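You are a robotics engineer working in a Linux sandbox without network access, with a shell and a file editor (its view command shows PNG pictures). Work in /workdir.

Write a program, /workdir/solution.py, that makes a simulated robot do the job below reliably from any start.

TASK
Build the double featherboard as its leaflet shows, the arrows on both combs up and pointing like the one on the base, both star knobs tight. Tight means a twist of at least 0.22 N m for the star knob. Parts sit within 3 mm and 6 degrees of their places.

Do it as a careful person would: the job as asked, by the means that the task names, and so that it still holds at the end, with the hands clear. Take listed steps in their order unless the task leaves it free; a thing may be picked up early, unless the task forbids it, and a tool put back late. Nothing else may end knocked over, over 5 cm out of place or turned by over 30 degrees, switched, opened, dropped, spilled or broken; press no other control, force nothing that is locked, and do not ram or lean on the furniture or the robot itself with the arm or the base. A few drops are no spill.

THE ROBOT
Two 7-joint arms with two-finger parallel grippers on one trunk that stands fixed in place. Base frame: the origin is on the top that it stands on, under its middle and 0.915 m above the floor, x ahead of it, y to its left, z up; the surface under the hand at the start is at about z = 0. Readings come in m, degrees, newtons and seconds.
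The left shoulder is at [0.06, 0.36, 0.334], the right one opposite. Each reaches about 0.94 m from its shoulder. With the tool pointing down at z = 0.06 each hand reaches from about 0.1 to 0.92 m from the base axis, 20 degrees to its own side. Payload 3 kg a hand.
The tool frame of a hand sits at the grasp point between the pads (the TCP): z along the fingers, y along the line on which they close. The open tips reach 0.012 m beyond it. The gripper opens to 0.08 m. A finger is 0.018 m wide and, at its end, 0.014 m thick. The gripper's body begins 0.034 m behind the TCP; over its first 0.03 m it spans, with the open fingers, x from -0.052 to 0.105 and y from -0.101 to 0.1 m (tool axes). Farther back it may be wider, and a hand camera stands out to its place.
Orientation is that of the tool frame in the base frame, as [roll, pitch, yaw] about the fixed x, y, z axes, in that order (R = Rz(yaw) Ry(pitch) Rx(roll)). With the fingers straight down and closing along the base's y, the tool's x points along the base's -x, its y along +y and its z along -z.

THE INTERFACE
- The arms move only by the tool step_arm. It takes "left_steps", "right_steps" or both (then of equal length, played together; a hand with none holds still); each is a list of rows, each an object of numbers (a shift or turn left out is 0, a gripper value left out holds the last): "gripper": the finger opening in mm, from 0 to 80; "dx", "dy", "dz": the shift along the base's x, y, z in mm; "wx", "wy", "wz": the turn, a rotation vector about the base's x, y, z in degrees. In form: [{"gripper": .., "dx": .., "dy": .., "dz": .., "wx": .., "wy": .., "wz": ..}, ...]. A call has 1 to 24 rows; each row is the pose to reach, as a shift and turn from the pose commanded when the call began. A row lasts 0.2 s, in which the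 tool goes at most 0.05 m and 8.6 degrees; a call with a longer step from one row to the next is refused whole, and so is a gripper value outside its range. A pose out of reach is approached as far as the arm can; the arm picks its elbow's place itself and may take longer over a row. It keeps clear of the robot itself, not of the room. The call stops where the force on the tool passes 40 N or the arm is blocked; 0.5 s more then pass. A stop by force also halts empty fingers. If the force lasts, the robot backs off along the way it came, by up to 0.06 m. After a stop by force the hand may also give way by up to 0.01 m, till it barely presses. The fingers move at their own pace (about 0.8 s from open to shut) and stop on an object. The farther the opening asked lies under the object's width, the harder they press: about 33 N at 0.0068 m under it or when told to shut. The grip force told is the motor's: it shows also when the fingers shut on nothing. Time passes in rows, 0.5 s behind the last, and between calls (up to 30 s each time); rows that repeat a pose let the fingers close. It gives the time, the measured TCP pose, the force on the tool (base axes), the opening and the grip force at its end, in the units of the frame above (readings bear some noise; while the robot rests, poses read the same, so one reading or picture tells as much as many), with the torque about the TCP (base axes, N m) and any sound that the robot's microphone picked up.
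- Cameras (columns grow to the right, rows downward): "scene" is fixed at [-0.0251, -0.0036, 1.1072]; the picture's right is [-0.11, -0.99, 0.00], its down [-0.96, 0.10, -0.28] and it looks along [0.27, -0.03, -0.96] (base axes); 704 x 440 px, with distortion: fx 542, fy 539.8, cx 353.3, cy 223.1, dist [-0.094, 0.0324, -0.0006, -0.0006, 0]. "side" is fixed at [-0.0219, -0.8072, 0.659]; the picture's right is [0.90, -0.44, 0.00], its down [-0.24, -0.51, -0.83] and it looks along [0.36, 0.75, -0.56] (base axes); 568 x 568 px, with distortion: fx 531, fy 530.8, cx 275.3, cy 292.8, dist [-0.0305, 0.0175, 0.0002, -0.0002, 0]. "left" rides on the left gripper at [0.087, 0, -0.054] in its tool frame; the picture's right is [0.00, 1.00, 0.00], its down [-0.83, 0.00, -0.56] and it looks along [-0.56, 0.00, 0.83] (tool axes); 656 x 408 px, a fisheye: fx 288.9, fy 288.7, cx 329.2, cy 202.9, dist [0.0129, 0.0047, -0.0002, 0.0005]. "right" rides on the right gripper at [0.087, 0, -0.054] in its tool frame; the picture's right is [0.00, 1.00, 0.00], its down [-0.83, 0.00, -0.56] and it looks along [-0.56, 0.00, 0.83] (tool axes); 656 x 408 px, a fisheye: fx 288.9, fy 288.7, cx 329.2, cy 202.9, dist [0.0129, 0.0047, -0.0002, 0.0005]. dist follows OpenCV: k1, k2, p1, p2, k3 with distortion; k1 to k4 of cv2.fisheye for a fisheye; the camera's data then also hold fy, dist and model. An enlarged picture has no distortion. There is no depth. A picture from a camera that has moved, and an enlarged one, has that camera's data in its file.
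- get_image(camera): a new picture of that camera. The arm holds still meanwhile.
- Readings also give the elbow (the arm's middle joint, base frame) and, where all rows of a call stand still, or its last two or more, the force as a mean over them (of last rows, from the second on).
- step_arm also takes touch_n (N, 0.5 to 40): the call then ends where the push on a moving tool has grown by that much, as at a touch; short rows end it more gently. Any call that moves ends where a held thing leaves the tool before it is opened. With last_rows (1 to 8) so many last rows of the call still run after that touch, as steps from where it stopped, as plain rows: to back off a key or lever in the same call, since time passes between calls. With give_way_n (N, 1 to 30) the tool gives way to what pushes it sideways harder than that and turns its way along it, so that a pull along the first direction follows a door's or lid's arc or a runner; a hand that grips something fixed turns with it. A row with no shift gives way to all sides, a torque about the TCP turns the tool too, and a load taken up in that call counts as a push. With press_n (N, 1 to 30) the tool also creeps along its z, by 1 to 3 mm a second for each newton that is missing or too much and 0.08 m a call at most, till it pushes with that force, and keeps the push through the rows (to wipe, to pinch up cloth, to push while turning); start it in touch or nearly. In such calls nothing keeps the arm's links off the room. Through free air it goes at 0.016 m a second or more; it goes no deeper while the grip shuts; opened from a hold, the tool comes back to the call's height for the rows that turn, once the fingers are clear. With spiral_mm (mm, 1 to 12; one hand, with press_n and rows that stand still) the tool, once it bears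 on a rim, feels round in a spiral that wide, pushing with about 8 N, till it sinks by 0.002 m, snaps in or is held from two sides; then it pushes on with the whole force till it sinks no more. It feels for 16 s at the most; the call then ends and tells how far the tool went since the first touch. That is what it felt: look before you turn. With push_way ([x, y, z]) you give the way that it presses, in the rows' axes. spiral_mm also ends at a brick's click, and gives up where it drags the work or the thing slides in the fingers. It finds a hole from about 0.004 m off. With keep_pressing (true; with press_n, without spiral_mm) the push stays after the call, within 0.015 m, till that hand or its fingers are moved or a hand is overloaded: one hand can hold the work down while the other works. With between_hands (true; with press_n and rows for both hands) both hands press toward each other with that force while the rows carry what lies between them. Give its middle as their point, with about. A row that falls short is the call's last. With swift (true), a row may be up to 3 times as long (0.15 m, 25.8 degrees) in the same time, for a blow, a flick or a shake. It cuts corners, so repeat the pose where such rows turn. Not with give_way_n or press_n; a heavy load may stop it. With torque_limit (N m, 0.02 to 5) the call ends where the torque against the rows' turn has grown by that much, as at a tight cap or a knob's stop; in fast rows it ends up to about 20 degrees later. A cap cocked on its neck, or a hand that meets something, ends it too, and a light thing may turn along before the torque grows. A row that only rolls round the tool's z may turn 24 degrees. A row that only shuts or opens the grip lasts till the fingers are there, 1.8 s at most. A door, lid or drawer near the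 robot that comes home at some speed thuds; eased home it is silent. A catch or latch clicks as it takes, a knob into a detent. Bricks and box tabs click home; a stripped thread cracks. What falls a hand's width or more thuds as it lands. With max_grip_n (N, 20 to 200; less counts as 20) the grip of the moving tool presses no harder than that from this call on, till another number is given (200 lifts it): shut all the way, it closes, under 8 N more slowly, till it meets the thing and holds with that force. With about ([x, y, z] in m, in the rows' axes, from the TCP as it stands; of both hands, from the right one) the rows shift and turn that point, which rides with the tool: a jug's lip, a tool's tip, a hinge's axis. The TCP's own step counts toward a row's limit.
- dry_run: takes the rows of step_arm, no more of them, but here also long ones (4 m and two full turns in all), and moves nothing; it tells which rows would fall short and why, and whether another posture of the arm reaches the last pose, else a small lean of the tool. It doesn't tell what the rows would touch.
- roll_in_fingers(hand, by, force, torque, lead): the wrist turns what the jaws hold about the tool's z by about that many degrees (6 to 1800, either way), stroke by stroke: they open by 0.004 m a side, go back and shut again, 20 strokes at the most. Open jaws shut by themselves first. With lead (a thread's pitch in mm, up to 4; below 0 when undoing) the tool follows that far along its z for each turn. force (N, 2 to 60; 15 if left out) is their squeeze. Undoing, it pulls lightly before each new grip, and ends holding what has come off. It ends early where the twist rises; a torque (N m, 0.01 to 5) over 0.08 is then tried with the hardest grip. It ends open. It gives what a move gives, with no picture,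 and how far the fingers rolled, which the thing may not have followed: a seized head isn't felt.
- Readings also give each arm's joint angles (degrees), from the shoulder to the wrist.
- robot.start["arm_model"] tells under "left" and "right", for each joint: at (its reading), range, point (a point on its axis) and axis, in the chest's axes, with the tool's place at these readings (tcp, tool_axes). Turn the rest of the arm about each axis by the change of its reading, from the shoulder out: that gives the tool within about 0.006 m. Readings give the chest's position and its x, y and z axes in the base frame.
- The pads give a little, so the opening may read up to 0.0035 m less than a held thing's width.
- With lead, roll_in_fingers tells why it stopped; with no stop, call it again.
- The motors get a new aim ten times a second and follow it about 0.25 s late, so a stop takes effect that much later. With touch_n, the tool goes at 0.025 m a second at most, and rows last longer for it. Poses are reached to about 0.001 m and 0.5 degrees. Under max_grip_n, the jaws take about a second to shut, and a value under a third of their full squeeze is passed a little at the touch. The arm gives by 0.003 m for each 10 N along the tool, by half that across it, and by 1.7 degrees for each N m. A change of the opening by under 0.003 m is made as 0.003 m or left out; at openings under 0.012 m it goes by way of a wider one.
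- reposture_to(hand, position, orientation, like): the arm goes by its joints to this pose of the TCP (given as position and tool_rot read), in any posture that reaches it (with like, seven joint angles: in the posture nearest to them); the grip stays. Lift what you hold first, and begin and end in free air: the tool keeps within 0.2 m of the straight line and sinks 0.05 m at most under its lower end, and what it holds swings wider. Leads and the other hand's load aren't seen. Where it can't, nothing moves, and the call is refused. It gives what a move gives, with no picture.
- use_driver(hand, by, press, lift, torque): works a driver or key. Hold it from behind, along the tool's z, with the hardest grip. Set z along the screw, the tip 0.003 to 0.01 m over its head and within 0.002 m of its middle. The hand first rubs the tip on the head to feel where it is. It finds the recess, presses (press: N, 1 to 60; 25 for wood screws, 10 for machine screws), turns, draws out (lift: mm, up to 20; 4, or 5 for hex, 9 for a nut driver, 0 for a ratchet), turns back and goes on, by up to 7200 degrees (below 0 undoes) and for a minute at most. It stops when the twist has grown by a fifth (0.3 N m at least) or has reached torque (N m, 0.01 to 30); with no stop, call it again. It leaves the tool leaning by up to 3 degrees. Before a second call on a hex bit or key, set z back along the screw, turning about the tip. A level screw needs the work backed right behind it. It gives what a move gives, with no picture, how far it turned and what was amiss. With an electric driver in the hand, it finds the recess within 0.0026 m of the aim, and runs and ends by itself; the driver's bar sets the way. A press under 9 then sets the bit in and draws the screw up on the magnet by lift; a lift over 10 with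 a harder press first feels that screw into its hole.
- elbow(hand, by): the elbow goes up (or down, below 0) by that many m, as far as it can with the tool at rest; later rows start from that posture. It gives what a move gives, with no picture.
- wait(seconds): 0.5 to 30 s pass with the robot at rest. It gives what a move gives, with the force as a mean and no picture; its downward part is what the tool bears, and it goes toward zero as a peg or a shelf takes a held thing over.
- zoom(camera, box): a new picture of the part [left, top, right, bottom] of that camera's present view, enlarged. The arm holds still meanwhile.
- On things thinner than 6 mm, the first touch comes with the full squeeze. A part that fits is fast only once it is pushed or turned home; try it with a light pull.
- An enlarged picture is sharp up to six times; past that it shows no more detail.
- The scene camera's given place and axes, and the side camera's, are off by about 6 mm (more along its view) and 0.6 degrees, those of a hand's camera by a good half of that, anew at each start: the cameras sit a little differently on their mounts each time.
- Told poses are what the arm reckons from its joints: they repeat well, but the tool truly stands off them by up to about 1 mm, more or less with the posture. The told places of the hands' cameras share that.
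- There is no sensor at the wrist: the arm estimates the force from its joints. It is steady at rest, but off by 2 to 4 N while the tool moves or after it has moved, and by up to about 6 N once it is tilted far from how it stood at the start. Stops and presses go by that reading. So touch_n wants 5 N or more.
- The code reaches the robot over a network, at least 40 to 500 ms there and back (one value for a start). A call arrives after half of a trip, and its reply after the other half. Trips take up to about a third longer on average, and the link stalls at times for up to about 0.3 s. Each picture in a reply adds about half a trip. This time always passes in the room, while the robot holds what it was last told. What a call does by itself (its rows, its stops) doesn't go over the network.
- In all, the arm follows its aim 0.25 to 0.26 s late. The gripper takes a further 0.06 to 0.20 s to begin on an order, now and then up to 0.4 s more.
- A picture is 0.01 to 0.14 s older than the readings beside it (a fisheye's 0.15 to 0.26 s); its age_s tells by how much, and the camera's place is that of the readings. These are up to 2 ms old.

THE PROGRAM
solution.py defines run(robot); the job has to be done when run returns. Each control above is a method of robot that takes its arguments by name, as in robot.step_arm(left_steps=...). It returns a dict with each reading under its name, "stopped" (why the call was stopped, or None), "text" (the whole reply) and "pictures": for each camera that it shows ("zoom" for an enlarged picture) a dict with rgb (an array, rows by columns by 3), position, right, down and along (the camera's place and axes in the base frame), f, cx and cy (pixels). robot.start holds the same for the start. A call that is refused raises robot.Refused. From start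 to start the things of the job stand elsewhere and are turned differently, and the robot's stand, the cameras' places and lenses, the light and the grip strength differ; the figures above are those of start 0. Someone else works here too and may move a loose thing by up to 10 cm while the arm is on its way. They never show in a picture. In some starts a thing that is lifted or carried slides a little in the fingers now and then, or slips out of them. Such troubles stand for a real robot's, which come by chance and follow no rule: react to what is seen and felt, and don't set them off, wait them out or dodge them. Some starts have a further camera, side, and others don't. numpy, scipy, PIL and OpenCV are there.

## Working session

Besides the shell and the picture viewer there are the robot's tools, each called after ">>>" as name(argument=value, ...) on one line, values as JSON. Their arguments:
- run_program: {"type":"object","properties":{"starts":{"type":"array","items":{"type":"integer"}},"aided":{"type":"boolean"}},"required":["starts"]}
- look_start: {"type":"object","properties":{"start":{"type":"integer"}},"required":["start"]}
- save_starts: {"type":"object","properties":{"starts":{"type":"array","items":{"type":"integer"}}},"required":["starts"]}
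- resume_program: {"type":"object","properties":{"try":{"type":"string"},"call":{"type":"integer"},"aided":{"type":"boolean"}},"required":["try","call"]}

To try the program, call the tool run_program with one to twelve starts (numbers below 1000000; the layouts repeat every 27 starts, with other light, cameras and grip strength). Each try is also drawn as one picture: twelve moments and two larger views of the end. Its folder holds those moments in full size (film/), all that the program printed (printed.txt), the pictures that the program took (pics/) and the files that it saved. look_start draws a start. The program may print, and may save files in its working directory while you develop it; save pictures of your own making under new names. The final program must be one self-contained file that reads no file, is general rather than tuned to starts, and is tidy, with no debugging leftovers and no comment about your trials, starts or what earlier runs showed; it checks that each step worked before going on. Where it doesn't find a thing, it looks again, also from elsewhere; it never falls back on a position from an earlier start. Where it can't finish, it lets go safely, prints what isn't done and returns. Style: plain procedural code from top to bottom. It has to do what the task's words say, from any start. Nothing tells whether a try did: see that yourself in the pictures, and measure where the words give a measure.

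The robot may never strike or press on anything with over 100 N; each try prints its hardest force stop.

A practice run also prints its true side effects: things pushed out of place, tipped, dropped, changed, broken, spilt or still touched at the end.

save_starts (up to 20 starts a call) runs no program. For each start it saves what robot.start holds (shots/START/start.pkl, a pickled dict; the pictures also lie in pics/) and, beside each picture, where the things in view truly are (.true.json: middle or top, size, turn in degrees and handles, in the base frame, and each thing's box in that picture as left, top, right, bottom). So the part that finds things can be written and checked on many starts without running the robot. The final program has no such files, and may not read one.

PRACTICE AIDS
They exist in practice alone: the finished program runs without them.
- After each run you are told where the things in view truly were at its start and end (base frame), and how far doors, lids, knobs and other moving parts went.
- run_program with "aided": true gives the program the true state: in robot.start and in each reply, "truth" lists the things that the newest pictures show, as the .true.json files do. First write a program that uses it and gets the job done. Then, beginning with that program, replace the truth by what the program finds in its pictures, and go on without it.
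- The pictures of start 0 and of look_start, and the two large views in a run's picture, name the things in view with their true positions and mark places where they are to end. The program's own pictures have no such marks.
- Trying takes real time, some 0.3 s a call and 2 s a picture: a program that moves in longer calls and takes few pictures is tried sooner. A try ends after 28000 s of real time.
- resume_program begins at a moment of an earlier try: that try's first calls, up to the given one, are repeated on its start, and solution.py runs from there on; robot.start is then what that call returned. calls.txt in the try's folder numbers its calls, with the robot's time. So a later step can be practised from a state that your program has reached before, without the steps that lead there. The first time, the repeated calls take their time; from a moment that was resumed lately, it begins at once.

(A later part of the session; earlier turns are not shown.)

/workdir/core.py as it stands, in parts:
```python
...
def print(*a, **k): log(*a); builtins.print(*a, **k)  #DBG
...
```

>>> run_program(starts=[248,249,250,251,252,253,254,255,256,257,258,259])

```text
start 248: the program ran to its end; ended at 1042 s after 526 calls; force stops 0; side effects: none; picture: runs/057_start248/film.png
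truly, at the start (base frame, m): maple featherboard comb middle [0.235, 0.284, 0.027], turned -90.0 degrees; aluminium spacer middle [0.455, -0.032, 0.022], turned 143.0 degrees; brass washer middle [0.22, -0.185, 0.021], turned 180.0 degrees; maple featherboard comb middle [0.365, 0.284, 0.027], turned -90.0 degrees; aluminium spacer middle [0.313, -0.287, 0.022], turned 113.0 degrees; brass washer middle [0.31, -0.185, 0.021], turned 180.0 degrees; star knob middle [0.393, -0.298, 0.024], turned 76.0 degrees; star knob middle [0.446, -0.088, 0.024], turned -107.0 degrees; ear defenders middle [0.53, -0.466, 0.041], turned -90.0 degrees; fixings box latch middle [0.414, -0.641, 0.141], turned to 0.0 degrees (shut 0.0, open 100.0); featherboard leaflet middle [0.581, 0.29, 0.133], turned -90.0 degrees; trivet leaflet middle [0.581, -0.15, 0.133], turned -90.0 degrees; hinge middle [0.48, -0.695, 0.093], turned -90.0 degrees; steel bench weight middle [0.27, -0.591, 0.101], turned -90.0 degrees; dowel box lid middle [0.27, -0.591, 0.068], turned -96.0 degrees; blue kit board middle [0.31, 0.05, 0.01], turned -90.0 degrees
truly, at the end (base frame, m): maple featherboard comb middle [0.277, 0.049, 0.035], turned -92.0 degrees; aluminium spacer middle [0.261, 0.005, 0.052], turned 133.0 degrees; brass washer middle [0.263, 0.094, 0.077], turned 169.0 degrees; maple featherboard comb middle [0.277, 0.048, 0.069], turned -94.0 degrees; aluminium spacer middle [0.263, 0.095, 0.052], turned -159.0 degrees; brass washer middle [0.261, 0.005, 0.077], turned -133.0 degrees; star knob middle [0.261, 0.005, 0.09], turned -53.0 degrees; star knob middle [0.264, 0.095, 0.09], turned 26.0 degrees; fixings box latch middle [0.414, -0.641, 0.141], turned to 0.0 degrees (shut 0.0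, open 100.0); ear defenders middle [0.53, -0.466, 0.041], turned -90.0 degrees; featherboard leaflet middle [0.581, 0.29, 0.133], turned -90.0 degrees; steel bench weight middle [0.27, -0.591, 0.101], turned -90.0 degrees; dowel box lid middle [0.27, -0.591, 0.068], turned -96.0 degrees; hinge middle [0.48, -0.695, 0.093], turned -90.0 degrees; dowel box middle [0.27, -0.591, 0.03], turned -96.0 degrees; trivet leaflet middle [0.581, -0.15, 0.133], turned -90.0 degrees
truly, parts that move: fixings box latch turns from 0 (shut) to 100 (open) degrees: 0 at the start, 0 to 0 on the way, 0 at the end
At the second knob: the right hand got no proper hold of a knob
The featherboard is built and both knobs are tight.

start 249: the program ran to its end; ended at 1476 s after 770 calls; force stops 0; side effects: none; picture: runs/057_start249/film.png
truly, at the start (base frame, m): maple featherboard comb middle [0.285, 0.234, 0.027], turned -90.0 degrees; aluminium spacer middle [0.335, -0.404, 0.011], turned -175.0 degrees; brass washer middle [0.27, -0.235, 0.021], turned 180.0 degrees; maple featherboard comb middle [0.415, 0.234, 0.027], turned -90.0 degrees; aluminium spacer middle [0.414, 0.112, 0.022], turned -52.0 degrees; brass washer middle [0.36, -0.235, 0.021], turned 180.0 degrees; star knob middle [0.431, -0.274, 0.024], turned 50.0 degrees; star knob middle [0.241, -0.317, 0.024], turned 80.0 degrees; trivet leaflet middle [0.631, -0.2, 0.133], turned -90.0 degrees; ear defenders middle [0.58, -0.516, 0.041], turned -90.0 degrees; featherboard leaflet middle [0.631, 0.245, 0.133], turned -89.0 degrees; fixings box latch middle [0.464, -0.691, 0.141], turned to 0.0 degrees (shut 0.0, open 100.0); steel bench weight middle [0.32, -0.641, 0.101], turned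 -90.0 degrees; blue kit board middle [0.36, 0.0, 0.01], turned -90.0 degrees; dowel box lid middle [0.32, -0.641, 0.068], turned -96.0 degrees; featherboard base middle [0.287, 0.0, 0.051], turned -90.0 degrees
truly, at the end (base frame, m): maple featherboard comb middle [0.324, -0.001, 0.035], turned -90.0 degrees; aluminium spacer middle [0.309, -0.045, 0.052], turned 29.0 degrees; brass washer middle [0.31, 0.045, 0.077], turned -164.0 degrees; maple featherboard comb middle [0.323, -0.002, 0.069], turned -90.0 degrees; aluminium spacer middle [0.31, 0.045, 0.052], turned -7.0 degrees; brass washer middle [0.309, -0.044, 0.077], turned 178.0 degrees; star knob middle [0.309, -0.045, 0.09], turned 178.0 degrees; star knob middle [0.31, 0.045, 0.09], turned -132.0 degrees; fixings box latch middle [0.464, -0.691, 0.141], turned to 0.0 degrees (shut 0.0, open 100.0); steel bench weight middle [0.32, -0.641, 0.101], turned -90.0 degrees; ear defenders middle [0.58, -0.516, 0.041], turned -90.0 degrees; dowel box lid middle [0.32, -0.641, 0.068], turned -96.0 degrees; featherboard leaflet middle [0.631, 0.245, 0.133], turned -89.0 degrees; trivet leaflet middle [0.631, -0.2, 0.133], turned -90.0 degrees; dowel box middle [0.32, -0.641, 0.03], turned -96.0 degrees
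truly, parts that move: fixings box latch turns from 0 (shut) to 100 (open) degrees: 0 at the start, 0 to 0 on the way, 0 at the end
At the second spacer: the spacer is not where it was
At the second spacer: the spacer is not where it was
The featherboard is built and both knobs are tight.

start 250: the program ran to its end; ended at 1016 s after 518 calls; force stops 0; side effects: none; picture: runs/057_start250/film.png
truly, at the start (base frame, m): maple featherboard comb middle [0.285, 0.334, 0.027], turned -90.0 degrees; aluminium spacer middle [0.319, -0.016, 0.022], turned 31.0 degrees; brass washer middle [0.27, -0.135, 0.021], turned 180.0 degrees; maple featherboard comb middle [0.415, 0.334, 0.027], turned -90.0 degrees; aluminium spacer middle [0.325, 0.229, 0.022], turned 37.0 degrees; brass washer middle [0.36, -0.135, 0.021], turned 180.0 degrees; star knob middle [0.239, -0.27, 0.024], turned -1.0 degrees; star knob middle [0.433, 0.012, 0.024], turned 38.0 degrees; trivet leaflet middle [0.631, -0.1, 0.133], turned -90.0 degrees; featherboard leaflet middle [0.638, 0.361, 0.133], turned -91.0 degrees; blue kit board middle [0.36, 0.1, 0.01], turned -90.0 degrees; ear defenders middle [0.58, -0.416, 0.041], turned -90.0 degrees; featherboard base middle [0.287, 0.1, 0.051], turned -90.0 degrees
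truly, at the end (base frame, m): maple featherboard comb middle [0.325, 0.1, 0.035], turned -90.0 degrees; aluminium spacer middle [0.31, 0.056, 0.052], turned 76.0 degrees; brass washer middle [0.309, 0.145, 0.077], turned -175.0 degrees; maple featherboard comb middle [0.326, 0.1, 0.069], turned -90.0 degrees; aluminium spacer middle [0.309, 0.145, 0.052], turned 142.0 degrees; brass washer middle [0.31, 0.056, 0.077], turned -132.0 degrees; star knob middle [0.311, 0.056, 0.09], turned 114.0 degrees; star knob middle [0.31, 0.146, 0.09], turned -154.0 degrees; fixings box latch middle [0.464, -0.591, 0.141], turned to 0.0 degrees (shut 0.0, open 100.0); steel bench weight middle [0.32, -0.541, 0.101], turned -90.0 degrees; dowel box lid middle [0.32, -0.541, 0.068], turned -96.0 degrees; ear defenders middle [0.58, -0.416, 0.041], turned -90.0 degrees; featherboard leaflet middle [0.638, 0.361, 0.133], turned -91.0 degrees; hinge middle [0.53, -0.645, 0.093], turned -90.0 degrees; dowel box middle [0.32, -0.541, 0.03], turned -96.0 degrees; fixings box lid middle [0.53, -0.741, 0.15], turned -90.0 degrees
truly, parts that move: fixings box latch turns from 0 (shut) to 100 (open) degrees: 0 at the start, 0 to 0 on the way, 0 at the end
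At the upper comb: a comb slipped out of the left hand
At the second knob: the knob is not where it was
The featherboard is built and both knobs are tight.

start 251: the program ran to its end; ended at 825 s after 492 calls; force stops 0; side effects: none; picture: runs/057_start251/film.png
truly, at the start (base frame, m): maple featherboard comb middle [0.285, 0.284, 0.027], turned -90.0 degrees; aluminium spacer middle [0.188, -0.127, 0.011], turned 90.0 degrees; brass washer middle [0.27, -0.185, 0.021], turned -180.0 degrees; maple featherboard comb middle [0.415, 0.284, 0.027], turned -90.0 degrees; aluminium spacer middle [0.193, 0.099, 0.01], turned -54.0 degrees; brass washer middle [0.36, -0.185, 0.021], turned -180.0 degrees; star knob middle [0.424, -0.113, 0.024], turned 62.0 degrees; star knob middle [0.452, -0.039, 0.024], turned 97.0 degrees; trivet leaflet middle [0.631, -0.15, 0.133], turned -90.0 degrees; featherboard leaflet middle [0.631, 0.29, 0.133], turned -90.0 degrees; ear defenders middle [0.58, -0.466, 0.041], turned -90.0 degrees
truly, at the end (base frame, m): maple featherboard comb middle [0.325, 0.05, 0.035], turned -91.0 degrees; aluminium spacer middle [0.31, 0.006, 0.052], turned 2.0 degrees; brass washer middle [0.31, 0.095, 0.077], turned 179.0 degrees; maple featherboard comb middle [0.326, 0.049, 0.069], turned -91.0 degrees; aluminium spacer middle [0.31, 0.096, 0.052], turned -53.0 degrees; brass washer middle [0.309, 0.006, 0.077], turned -135.0 degrees; star knob middle [0.31, 0.006, 0.09], turned -118.0 degrees; star knob middle [0.311, 0.096, 0.09], turned -40.0 degrees; fixings box latch middle [0.464, -0.641, 0.141], turned to 0.0 degrees (shut 0.0, open 100.0); steel bench weight middle [0.32, -0.591, 0.101],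 turned -90.0 degrees; ear defenders middle [0.58, -0.466, 0.041], turned -90.0 degrees; dowel box lid middle [0.32, -0.591, 0.068], turned -96.0 degrees; featherboard leaflet middle [0.631, 0.29, 0.133], turned -90.0 degrees; dowel box middle [0.32, -0.591, 0.03], turned -96.0 degrees; hinge middle [0.53, -0.695, 0.093], turned -90.0 degrees; fixings box lid middle [0.53, -0.791, 0.15], turned -90.0 degrees
truly, parts that move: fixings box latch turns from 0 (shut) to 100 (open) degrees: 0 at the start, 0 to 0 on the way, 0 at the end
The featherboard is built and both knobs are tight.

start 252: the program ran to its end; ended at 900 s after 512 calls; force stops 0; side effects: none; picture: runs/057_start252/film.png
truly, at the start (base frame, m): maple featherboard comb middle [0.235, 0.334, 0.027], turned -90.0 degrees; aluminium spacer middle [0.419, 0.208, 0.022], turned 130.0 degrees; brass washer middle [0.22, -0.135, 0.021], turned 180.0 degrees; maple featherboard comb middle [0.365, 0.334, 0.027], turned -90.0 degrees; aluminium spacer middle [0.162, 0.237, 0.022], turned 18.0 degrees; brass washer middle [0.31, -0.135, 0.021], turned 180.0 degrees; star knob middle [0.349, -0.274, 0.024], turned -2.0 degrees; star knob middle [0.37, -0.157, 0.024], turned -123.0 degrees; featherboard leaflet middle [0.581, 0.34, 0.133], turned -90.0 degrees; trivet leaflet middle [0.581, -0.1, 0.133], turned -90.0 degrees; ear defenders middle [0.53, -0.416, 0.041], turned -90.0 degrees
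truly, at the end (base frame, m): maple featherboard comb middle [0.28, 0.092, 0.035], turned -93.0 degrees; aluminium spacer middle [0.26, 0.048, 0.052], turned 179.0 degrees; brass washer middle [0.266, 0.138, 0.077], turned 175.0 degrees; maple featherboard comb middle [0.279, 0.09, 0.069], turned -95.0 degrees; aluminium spacer middle [0.266, 0.138, 0.052], turned -79.0 degrees; brass washer middle [0.26, 0.049, 0.077], turned 46.0 degrees; star knob middle [0.267, 0.138, 0.09], turned 25.0 degrees; star knob middle [0.261, 0.048, 0.09], turned 76.0 degrees; fixings box latch middle [0.414, -0.591, 0.141], turned to 0.0 degrees (shut 0.0, open 100.0); steel bench weight middle [0.27, -0.541, 0.101], turned -90.0 degrees; featherboard leaflet middle [0.581, 0.34, 0.133], turned -90.0 degrees; ear defenders middle [0.53, -0.416, 0.041], turned -90.0 degrees; dowel box lid middle [0.27, -0.541, 0.068], turned -96.0 degrees; hinge middle [0.48, -0.645, 0.093], turned -90.0 degrees; fixings box lid middle [0.48, -0.741, 0.15], turned -90.0 degrees; dowel box middle [0.27, -0.541, 0.03], turned -96.0 degrees
truly, parts that move: fixings box latch turns from 0 (shut) to 100 (open) degrees: 0 at the start, 0 to 0 on the way, 0 at the end
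The featherboard is built and both knobs are tight.

start 253: the program ran to its end; ended at 878 s after 518 calls; force stops 0; side effects: none; picture: runs/057_start253/film.png
truly, at the start (base frame, m): maple featherboard comb middle [0.285, 0.384, 0.027], turned -90.0 degrees; aluminium spacer middle [0.494, 0.226, 0.022], turned 54.0 degrees; brass washer middle [0.27, -0.085, 0.021], turned 180.0 degrees; maple featherboard comb middle [0.415, 0.384, 0.027], turned -90.0 degrees; aluminium spacer middle [0.206, -0.199, 0.022], turned -157.0 degrees; brass washer middle [0.36, -0.085, 0.021], turned 180.0 degrees; star knob middle [0.174, 0.039, 0.018], turned 102.0 degrees; star knob middle [0.26, -0.179, 0.024], turned 57.0 degrees; featherboard leaflet middle [0.641, 0.418, 0.133], turned -90.0 degrees; trivet leaflet middle [0.631, -0.05, 0.133], turned -90.0 degrees; blue kit board middle [0.36, 0.15, 0.01], turned -90.0 degrees; featherboard base middle [0.287, 0.15, 0.051], turned -90.0 degrees; ear defenders middle [0.58, -0.366, 0.041], turned -90.0 degrees
truly, at the end (base frame, m): maple featherboard comb middle [0.326, 0.149, 0.035], turned -90.0 degrees; aluminium spacer middle [0.311, 0.195, 0.052], turned -81.0 degrees; brass washer middle [0.31, 0.195, 0.077], turned -178.0 degrees; maple featherboard comb middle [0.325, 0.15, 0.069], turned -90.0 degrees; aluminium spacer middle [0.31, 0.105, 0.052], turned -8.0 degrees; brass washer middle [0.31, 0.106, 0.077], turned -168.0 degrees; star knob middle [0.311, 0.195, 0.09], turned -92.0 degrees; star knob middle [0.31, 0.105, 0.09], turned 66.0 degrees; fixings box latch middle [0.464, -0.541, 0.141], turned to 0.0 degrees (shut 0.0, open 100.0); steel bench weight middle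 [0.32, -0.491, 0.101], turned -90.0 degrees; dowel box lid middle [0.32, -0.491, 0.068], turned -96.0 degrees; ear defenders middle [0.58, -0.366, 0.041], turned -90.0 degrees; featherboard leaflet middle [0.641, 0.418, 0.133], turned -90.0 degrees; fixings box lid middle [0.53, -0.691, 0.15], turned -90.0 degrees; dowel box middle [0.32, -0.491, 0.03], turned -96.0 degrees; clear fixings box middle [0.524, -0.69, 0.111], turned -90.0 degrees
truly, parts that move: fixings box latch turns from 0 (shut) to 100 (open) degrees: 0 at the start, 0 to 0 on the way, 0 at the end
The featherboard is built and both knobs are tight.

start 254: the program ran to its end; ended at 967 s after 559 calls; force stops 0; side effects: none; picture: runs/057_start254/film.png
truly, at the start (base frame, m): maple featherboard comb middle [0.235, 0.234, 0.027], turned -90.0 degrees; aluminium spacer middle [0.274, -0.406, 0.011], turned -179.0 degrees; brass washer middle [0.22, -0.235, 0.021], turned 180.0 degrees; maple featherboard comb middle [0.365, 0.234, 0.027], turned -90.0 degrees; aluminium spacer middle [0.379, -0.243, 0.022], turned -41.0 degrees; brass washer middle [0.31, -0.235, 0.021], turned 180.0 degrees; star knob middle [0.403, -0.083, 0.024], turned 144.0 degrees; star knob middle [0.219, -0.319, 0.024], turned -1.0 degrees; featherboard leaflet middle [0.587, 0.238, 0.133], turned -89.0 degrees; trivet leaflet middle [0.581, -0.2, 0.133], turned -90.0 degrees; ear defenders middle [0.53, -0.516, 0.041], turned -90.0 degrees; fixings box latch middle [0.414, -0.691, 0.141], turned to 0.0 degrees (shut 0.0, open 100.0); blue kit board middle [0.31, 0.0, 0.01], turned -90.0 degrees; steel bench weight middle [0.27, -0.641, 0.101], turned -90.0 degrees; hinge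 middle [0.48, -0.745, 0.093], turned -90.0 degrees; featherboard base middle [0.237, 0.0, 0.051], turned -90.0 degrees
truly, at the end (base frame, m): maple featherboard comb middle [0.276, -0.001, 0.035], turned -90.0 degrees; aluminium spacer middle [0.261, -0.046, 0.052], turned -60.0 degrees; brass washer middle [0.261, -0.045, 0.077], turned -2.0 degrees; maple featherboard comb middle [0.275, -0.002, 0.069], turned -90.0 degrees; aluminium spacer middle [0.262, 0.045, 0.052], turned 88.0 degrees; brass washer middle [0.261, 0.044, 0.077], turned 168.0 degrees; star knob middle [0.261, 0.045, 0.09], turned -38.0 degrees; star knob middle [0.261, -0.045, 0.09], turned 43.0 degrees; ear defenders middle [0.53, -0.516, 0.041], turned -90.0 degrees; fixings box latch middle [0.414, -0.691, 0.141], turned to 0.0 degrees (shut 0.0, open 100.0); featherboard leaflet middle [0.587, 0.238, 0.133], turned -89.0 degrees; steel bench weight middle [0.27, -0.641, 0.101], turned -90.0 degrees; trivet leaflet middle [0.581, -0.2, 0.133], turned -90.0 degrees; dowel box lid middle [0.27, -0.641, 0.068], turned -96.0 degrees; hinge middle [0.48, -0.745, 0.093], turned -90.0 degrees; dowel box middle [0.27, -0.641, 0.03], turned -96.0 degrees
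truly, parts that move: fixings box latch turns from 0 (shut) to 100 (open) degrees: 0 at the start, 0 to 0 on the way, 0 at the end
At the first spacer: the right hand got no proper hold of a spacer
The featherboard is built and both knobs are tight.

start 255: the program ran to its end; ended at 863 s after 478 calls; force stops 0; side effects: none; picture: runs/057_start255/film.png
truly, at the start (base frame, m): maple featherboard comb middle [0.285, 0.334, 0.027], turned -90.0 degrees; aluminium spacer middle [0.306, -0.054, 0.022], turned 155.0 degrees; brass washer middle [0.27, -0.135, 0.021], turned 180.0 degrees; maple featherboard comb middle [0.415, 0.334, 0.027], turned -90.0 degrees; aluminium spacer middle [0.215, 0.165, 0.022], turned -5.0 degrees; brass washer middle [0.36, -0.135, 0.021], turned 180.0 degrees; star knob middle [0.394, -0.003, 0.024], turned 92.0 degrees; star knob middle [0.298, -0.294, 0.012], turned -100.0 degrees; trivet leaflet middle [0.631, -0.1, 0.133], turned -90.0 degrees; featherboard leaflet middle [0.634, 0.34, 0.133], turned -90.0 degrees; blue kit board middle [0.36, 0.1, 0.01], turned -90.0 degrees; featherboard base middle [0.287, 0.1, 0.051], turned -90.0 degrees; ear defenders middle [0.58, -0.416, 0.041], turned -90.0 degrees
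truly, at the end (base frame, m): maple featherboard comb middle [0.326, 0.1, 0.035], turned -90.0 degrees; aluminium spacer middle [0.311, 0.146, 0.052], turned 48.0 degrees; brass washer middle [0.312, 0.145, 0.077], turned -173.0 degrees; maple featherboard comb middle [0.326, 0.1, 0.069], turned -92.0 degrees; aluminium spacer middle [0.311, 0.056, 0.052], turned -35.0 degrees; brass washer middle [0.311, 0.056, 0.077], turned 144.0 degrees; star knob middle [0.312, 0.146, 0.09], turned -101.0 degrees; star knob middle [0.311, 0.056, 0.09], turned -73.0 degrees; fixings box latch middle [0.464, -0.591, 0.141], turned to 0.0 degrees (shut 0.0, open 100.0); steel bench weight middle [0.32, -0.541, 0.101], turned -90.0 degrees; dowel box lid middle [0.32, -0.541, 0.068], turned -96.0 degrees; ear defenders middle [0.58, -0.416, 0.041], turned -90.0 degrees; featherboard leaflet middle [0.634, 0.34, 0.133], turned -90.0 degrees; hinge middle [0.53, -0.645, 0.093], turned -90.0 degrees; dowel box middle [0.32, -0.541, 0.03], turned -96.0 degrees; fixings box lid middle [0.53, -0.741, 0.15], turned -90.0 degrees
truly, parts that move: fixings box latch turns from 0 (shut) to 100 (open) degrees: 0 at the start, 0 to 0 on the way, 0 at the end
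The featherboard is built and both knobs are tight.

start 256: the program ran to its end; ended at 902 s after 493 calls; force stops 0; side effects: none; picture: runs/057_start256/film.png
truly, at the start (base frame, m): maple featherboard comb middle [0.235, 0.184, 0.027], turned -90.0 degrees; aluminium spacer middle [0.382, 0.007, 0.022], turned 180.0 degrees; brass washer middle [0.22, -0.285, 0.021], turned 180.0 degrees; maple featherboard comb middle [0.365, 0.184, 0.027], turned -90.0 degrees; aluminium spacer middle [0.417, -0.213, 0.022], turned -131.0 degrees; brass washer middle [0.31, -0.285, 0.021], turned 180.0 degrees; star knob middle [0.223, -0.197, 0.024], turned -121.0 degrees; star knob middle [0.173, -0.443, 0.012], turned -128.0 degrees; ear defenders middle [0.53, -0.566, 0.041], turned -90.0 degrees; trivet leaflet middle [0.581, -0.25, 0.133], turned -90.0 degrees; fixings box latch middle [0.414, -0.741, 0.141], turned to 0.0 degrees (shut 0.0, open 100.0); featherboard leaflet middle [0.588, 0.218, 0.133], turned -89.0 degrees; blue kit board middle [0.31, -0.05, 0.01], turned -90.0 degrees; steel bench weight middle [0.27, -0.691, 0.101], turned -90.0 degrees; hinge middle [0.48, -0.795, 0.093], turned -90.0 degrees; dowel box lid middle [0.27, -0.691, 0.068], turned -96.0 degrees
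truly, at the end (base frame, m): maple featherboard comb middle [0.276, -0.051, 0.035], turned -90.0 degrees; aluminium spacer middle [0.261, -0.006, 0.052], turned 165.0 degrees; brass washer middle [0.26, -0.006, 0.077], turned -11.0 degrees; maple featherboard comb middle [0.275, -0.052, 0.069], turned -90.0 degrees; aluminium spacer middle [0.261, -0.095, 0.052], turned -101.0 degrees; brass washer middle [0.26, -0.095, 0.077], turned 177.0 degrees; star knob middle [0.261, -0.095, 0.09], turned -86.0 degrees; star knob middle [0.261, -0.005, 0.09], turned -160.0 degrees; featherboard leaflet middle [0.588, 0.218, 0.133], turned -89.0 degrees; ear defenders middle [0.53, -0.566, 0.041], turned -90.0 degrees; trivet leaflet middle [0.581, -0.25, 0.133], turned -90.0 degrees; fixings box latch middle [0.414, -0.741, 0.141], turned to 0.0 degrees (shut 0.0, open 100.0); steel bench weight middle [0.27, -0.691, 0.101], turned -90.0 degrees; dowel box lid middle [0.27, -0.691, 0.068], turned -96.0 degrees
truly, parts that move: fixings box latch turns from 0 (shut) to 100 (open) degrees: 0 at the start, 0 to 0 on the way, 0 at the end
The featherboard is built and both knobs are tight.

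start 257: the program ran to its end; ended at 861 s after 527 calls; force stops 0; side effects: none; picture: runs/057_start257/film.png
truly, at the start (base frame, m): maple featherboard comb middle [0.285, 0.284, 0.027], turned -90.0 degrees; aluminium spacer middle [0.36, 0.001, 0.022], turned -44.0 degrees; brass washer middle [0.27, -0.185, 0.021], turned -180.0 degrees; maple featherboard comb middle [0.415, 0.284, 0.027], turned -90.0 degrees; aluminium spacer middle [0.403, 0.172, 0.022], turned -148.0 degrees; brass washer middle [0.36, -0.185, 0.021], turned -180.0 degrees; star knob middle [0.191, -0.131, 0.012], turned -88.0 degrees; star knob middle [0.23, -0.307, 0.024], turned 118.0 degrees; featherboard leaflet middle [0.631, 0.29, 0.133], turned -90.0 degrees; trivet leaflet middle [0.631, -0.15, 0.133], turned -90.0 degrees; blue kit board middle [0.36, 0.05, 0.01], turned -90.0 degrees; featherboard base middle [0.287, 0.05, 0.051], turned -90.0 degrees; ear defenders middle [0.58, -0.466, 0.041], turned -90.0 degrees
truly, at the end (base frame, m): maple featherboard comb middle [0.325, 0.048, 0.035], turned -91.0 degrees; aluminium spacer middle [0.311, 0.094, 0.052], turned -75.0 degrees; brass washer middle [0.31, 0.094, 0.077], turned 166.0 degrees; maple featherboard comb middle [0.326, 0.048, 0.069], turned -92.0 degrees; aluminium spacer middle [0.309, 0.004, 0.052], turned -76.0 degrees; brass washer middle [0.309, 0.005, 0.077], turned -113.0 degrees; star knob middle [0.31, 0.004, 0.09], turned -131.0 degrees; star knob middle [0.311, 0.094, 0.09], turned -119.0 degrees; fixings box latch middle [0.464, -0.641, 0.141], turned to 0.0 degrees (shut 0.0, open 100.0); steel bench weight middle [0.32, -0.591, 0.101], turned -90.0 degrees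; ear defenders middle [0.58, -0.466, 0.041], turned -90.0 degrees; dowel box lid middle [0.32, -0.591, 0.068], turned -96.0 degrees; featherboard leaflet middle [0.631, 0.29, 0.133], turned -90.0 degrees; dowel box middle [0.32, -0.591, 0.03], turned -96.0 degrees; fixings box lid middle [0.53, -0.791, 0.15], turned -90.0 degrees; trivet leaflet middle [0.631, -0.15, 0.133], turned -90.0 degrees
truly, parts that move: fixings box latch turns from 0 (shut) to 100 (open) degrees: 0 at the start, 0 to 0 on the way, 0 at the end
The featherboard is built and both knobs are tight.

start 258: the program ran to its end; ended at 874 s after 535 calls; force stops 0; side effects: none; picture: runs/057_start258/film.png
truly, at the start (base frame, m): maple featherboard comb middle [0.285, 0.334, 0.027], turned -90.0 degrees; aluminium spacer middle [0.394, -0.271, 0.022], turned -165.0 degrees; brass washer middle [0.27, -0.135, 0.021], turned 180.0 degrees; maple featherboard comb middle [0.415, 0.334, 0.027], turned -90.0 degrees; aluminium spacer middle [0.193, -0.214, 0.01], turned -56.0 degrees; brass washer middle [0.36, -0.135, 0.021], turned 180.0 degrees; star knob middle [0.414, -0.006, 0.024], turned -28.0 degrees; star knob middle [0.431, -0.095, 0.024], turned -166.0 degrees; featherboard leaflet middle [0.635, 0.341, 0.133], turned -91.0 degrees; trivet leaflet middle [0.631, -0.1, 0.133], turned -90.0 degrees; ear defenders middle [0.58, -0.416, 0.041], turned -90.0 degrees; fixings box latch middle [0.464, -0.591, 0.141], turned to 0.0 degrees (shut 0.0, open 100.0); steel bench weight middle [0.32, -0.541, 0.101], turned -90.0 degrees; blue kit board middle [0.36, 0.1, 0.01], turned -90.0 degrees
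truly, at the end (base frame, m): maple featherboard comb middle [0.325, 0.1, 0.035], turned -90.0 degrees; aluminium spacer middle [0.31, 0.145, 0.052], turned -135.0 degrees; brass washer middle [0.31, 0.145, 0.077], turned -151.0 degrees; maple featherboard comb middle [0.325, 0.099, 0.069], turned -92.0 degrees; aluminium spacer middle [0.31, 0.055, 0.052], turned -56.0 degrees; brass washer middle [0.309, 0.056, 0.077], turned 21.0 degrees; star knob middle [0.31, 0.055, 0.09], turned 134.0 degrees; star knob middle [0.31, 0.145, 0.09], turned 24.0 degrees; fixings box latch middle [0.464, -0.591, 0.141], turned to 0.0 degrees (shut 0.0, open 100.0); steel bench weight middle [0.32, -0.541, 0.101], turned -90.0 degrees; dowel box lid middle [0.32, -0.541, 0.068], turned -96.0 degrees; ear defenders middle [0.58, -0.416, 0.041], turned -90.0 degrees; featherboard leaflet middle [0.635, 0.341, 0.133], turned -91.0 degrees; hinge middle [0.53, -0.645, 0.093], turned -90.0 degrees; dowel box middle [0.32, -0.541, 0.03], turned -96.0 degrees; fixings box lid middle [0.53, -0.741, 0.15], turned -90.0 degrees
truly, parts that move: fixings box latch turns from 0 (shut) to 100 (open) degrees: 0 at the start, 0 to 0 on the way, 0 at the end
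At the first spacer: the spacer is not where it was
At the second spacer: the spacer is not where it was
At the second spacer: the spacer is not where it was
The featherboard is built and both knobs are tight.

start 259: the program ran to its end; ended at 1323 s after 657 calls; force stops 0; side effects: none; picture: runs/057_start259/film.png
truly, at the start (base frame, m): maple featherboard comb middle [0.285, 0.334, 0.027], turned -90.0 degrees; aluminium spacer middle [0.393, -0.301, 0.011], turned 180.0 degrees; brass washer middle [0.27, -0.135, 0.021], turned 180.0 degrees; maple featherboard comb middle [0.415, 0.334, 0.027], turned -90.0 degrees; aluminium spacer middle [0.322, -0.063, 0.022], turned -60.0 degrees; brass washer middle [0.36, -0.135, 0.021], turned 180.0 degrees; star knob middle [0.437, -0.224, 0.024], turned -79.0 degrees; star knob middle [0.271, -0.292, 0.012], turned -106.0 degrees; trivet leaflet middle [0.631, -0.1, 0.133], turned -90.0 degrees; featherboard leaflet middle [0.637, 0.388, 0.133], turned -91.0 degrees; ear defenders middle [0.58, -0.416, 0.041], turned -90.0 degrees; blue kit board middle [0.36, 0.1, 0.01], turned -90.0 degrees; featherboard base middle [0.287, 0.1, 0.051], turned -90.0 degrees; fixings box latch middle [0.464, -0.591, 0.141], turned to 0.0 degrees (shut 0.0, open 100.0)
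truly, at the end (base frame, m): maple featherboard comb middle [0.328, 0.1, 0.035], turned -90.0 degrees; aluminium spacer middle [0.313, 0.057, 0.052], turned 30.0 degrees; brass washer middle [0.314, 0.146, 0.077], turned 2.0 degrees; maple featherboard comb middle [0.328, 0.101, 0.069], turned -90.0 degrees; aluminium spacer middle [0.314, 0.147, 0.052], turned -101.0 degrees; brass washer middle [0.313, 0.057, 0.077], turned 122.0 degrees; star knob middle [0.313, 0.057, 0.09], turned 75.0 degrees; star knob middle [0.314, 0.147, 0.09], turned -157.0 degrees; fixings box latch middle [0.464, -0.591, 0.141], turned to 0.0 degrees (shut 0.0, open 100.0); steel bench weight middle [0.32, -0.541, 0.101], turned -90.0 degrees; dowel box lid middle [0.32, -0.541, 0.068], turned -96.0 degrees; ear defenders middle [0.58, -0.416, 0.041], turned -90.0 degrees; featherboard leaflet middle [0.637, 0.388, 0.133], turned -91.0 degrees; dowel box middle [0.32, -0.541, 0.03], turned -96.0 degrees; fixings box lid middle [0.53, -0.741, 0.15], turned -90.0 degrees; clear fixings box middle [0.525, -0.74, 0.111], turned -90.0 degrees
truly, parts that move: fixings box latch turns from 0 (shut) to 100 (open) degrees: 0 at the start, 0 to 0 on the way, 0 at the end
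At the lower comb: a comb slipped out of the right hand
At the lower comb: a comb slipped out of the right hand
At the first knob: a knob slipped out of the left hand
The featherboard is built and both knobs are tight.
```

```bash
cd /workdir && md5sum solution.py final_v9.py.txt && python3 -c "import ast;ast.parse(open('solution.py').read());print('parses')" && wc -l solution.py && ls runs | tail -14 && ls runs/057_start259 && grep -n -i -E "open\(|pickle|truth|imwrite|imread|dbg" solution.py | head
```

```text
3f0ffb1bfaa322bd51de63040dd93b5c  solution.py
3f0ffb1bfaa322bd51de63040dd93b5c  final_v9.py.txt
parses
2373 solution.py
056_start13
056_start2
057_start248
057_start249
057_start250
057_start251
057_start252
057_start253
057_start254
057_start255
057_start256
057_start257
057_start258
057_start259
calls.txt
film
film.png
pics
printed.txt
solution.py
```

View /workdir/runs/057_start259/film.png

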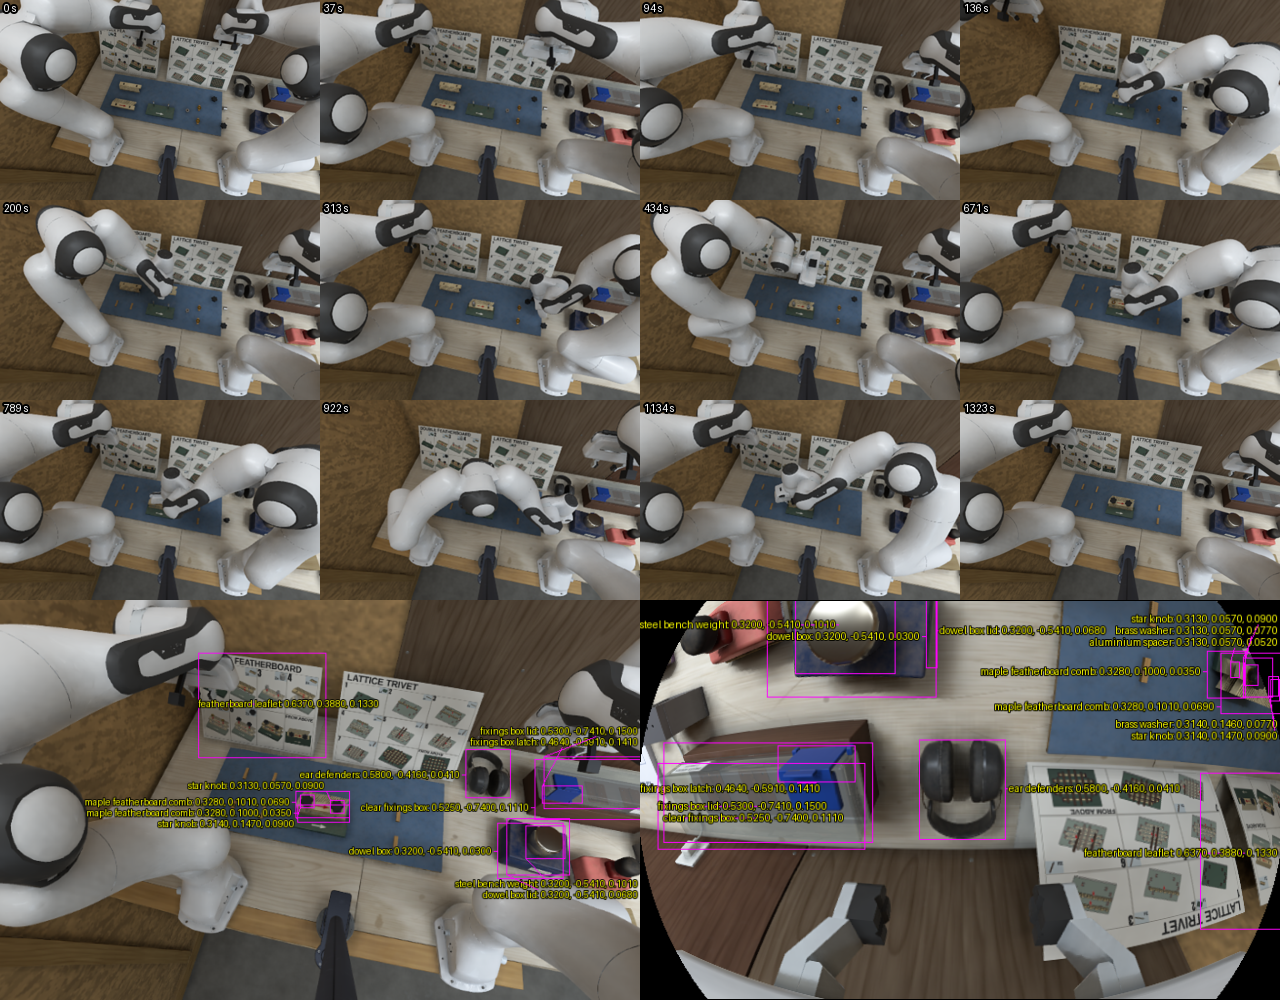

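View /workdir/runs/057_start252/film.png

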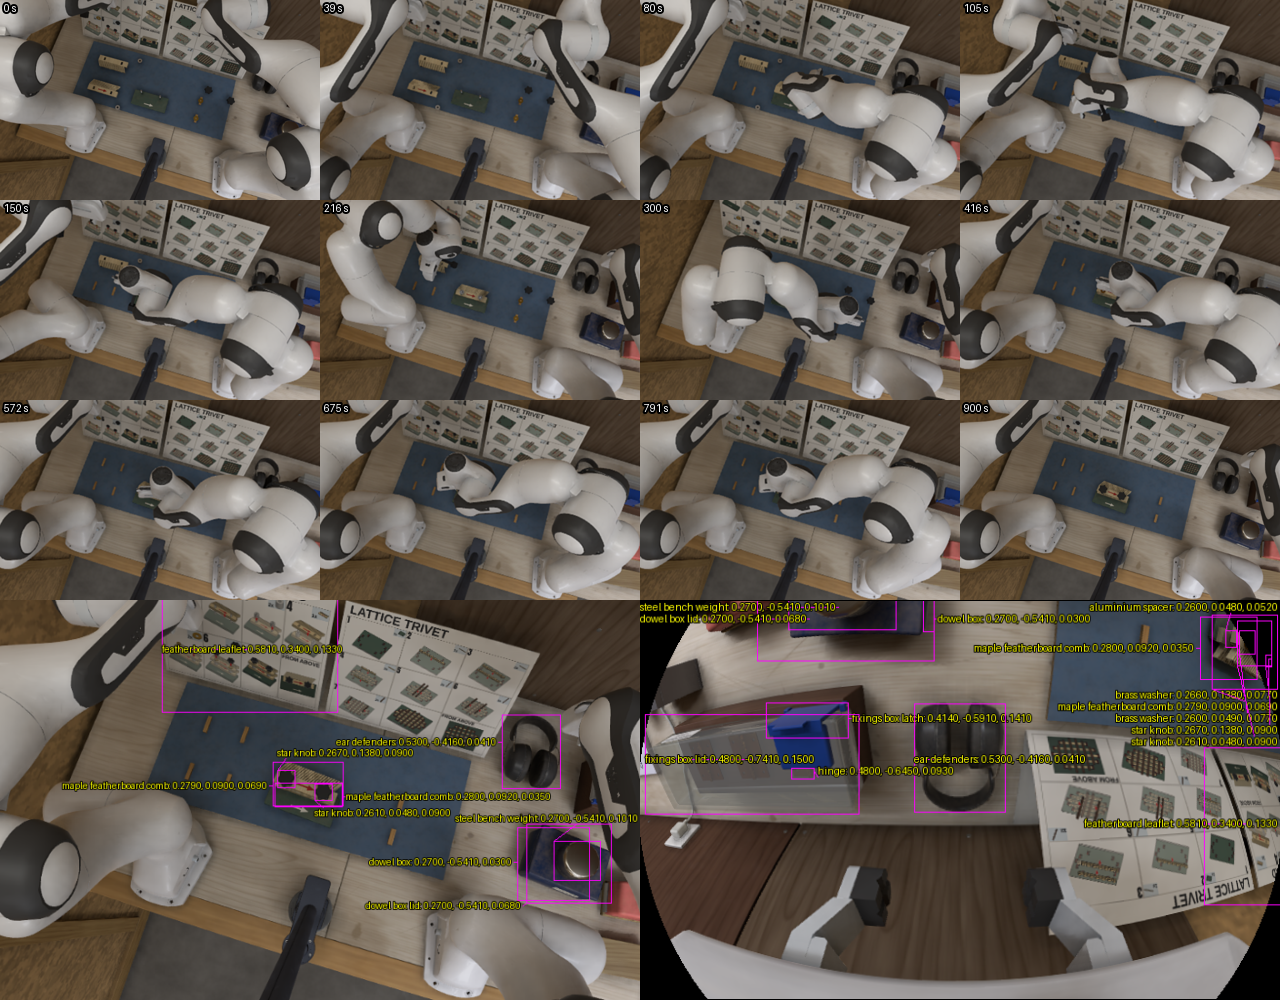

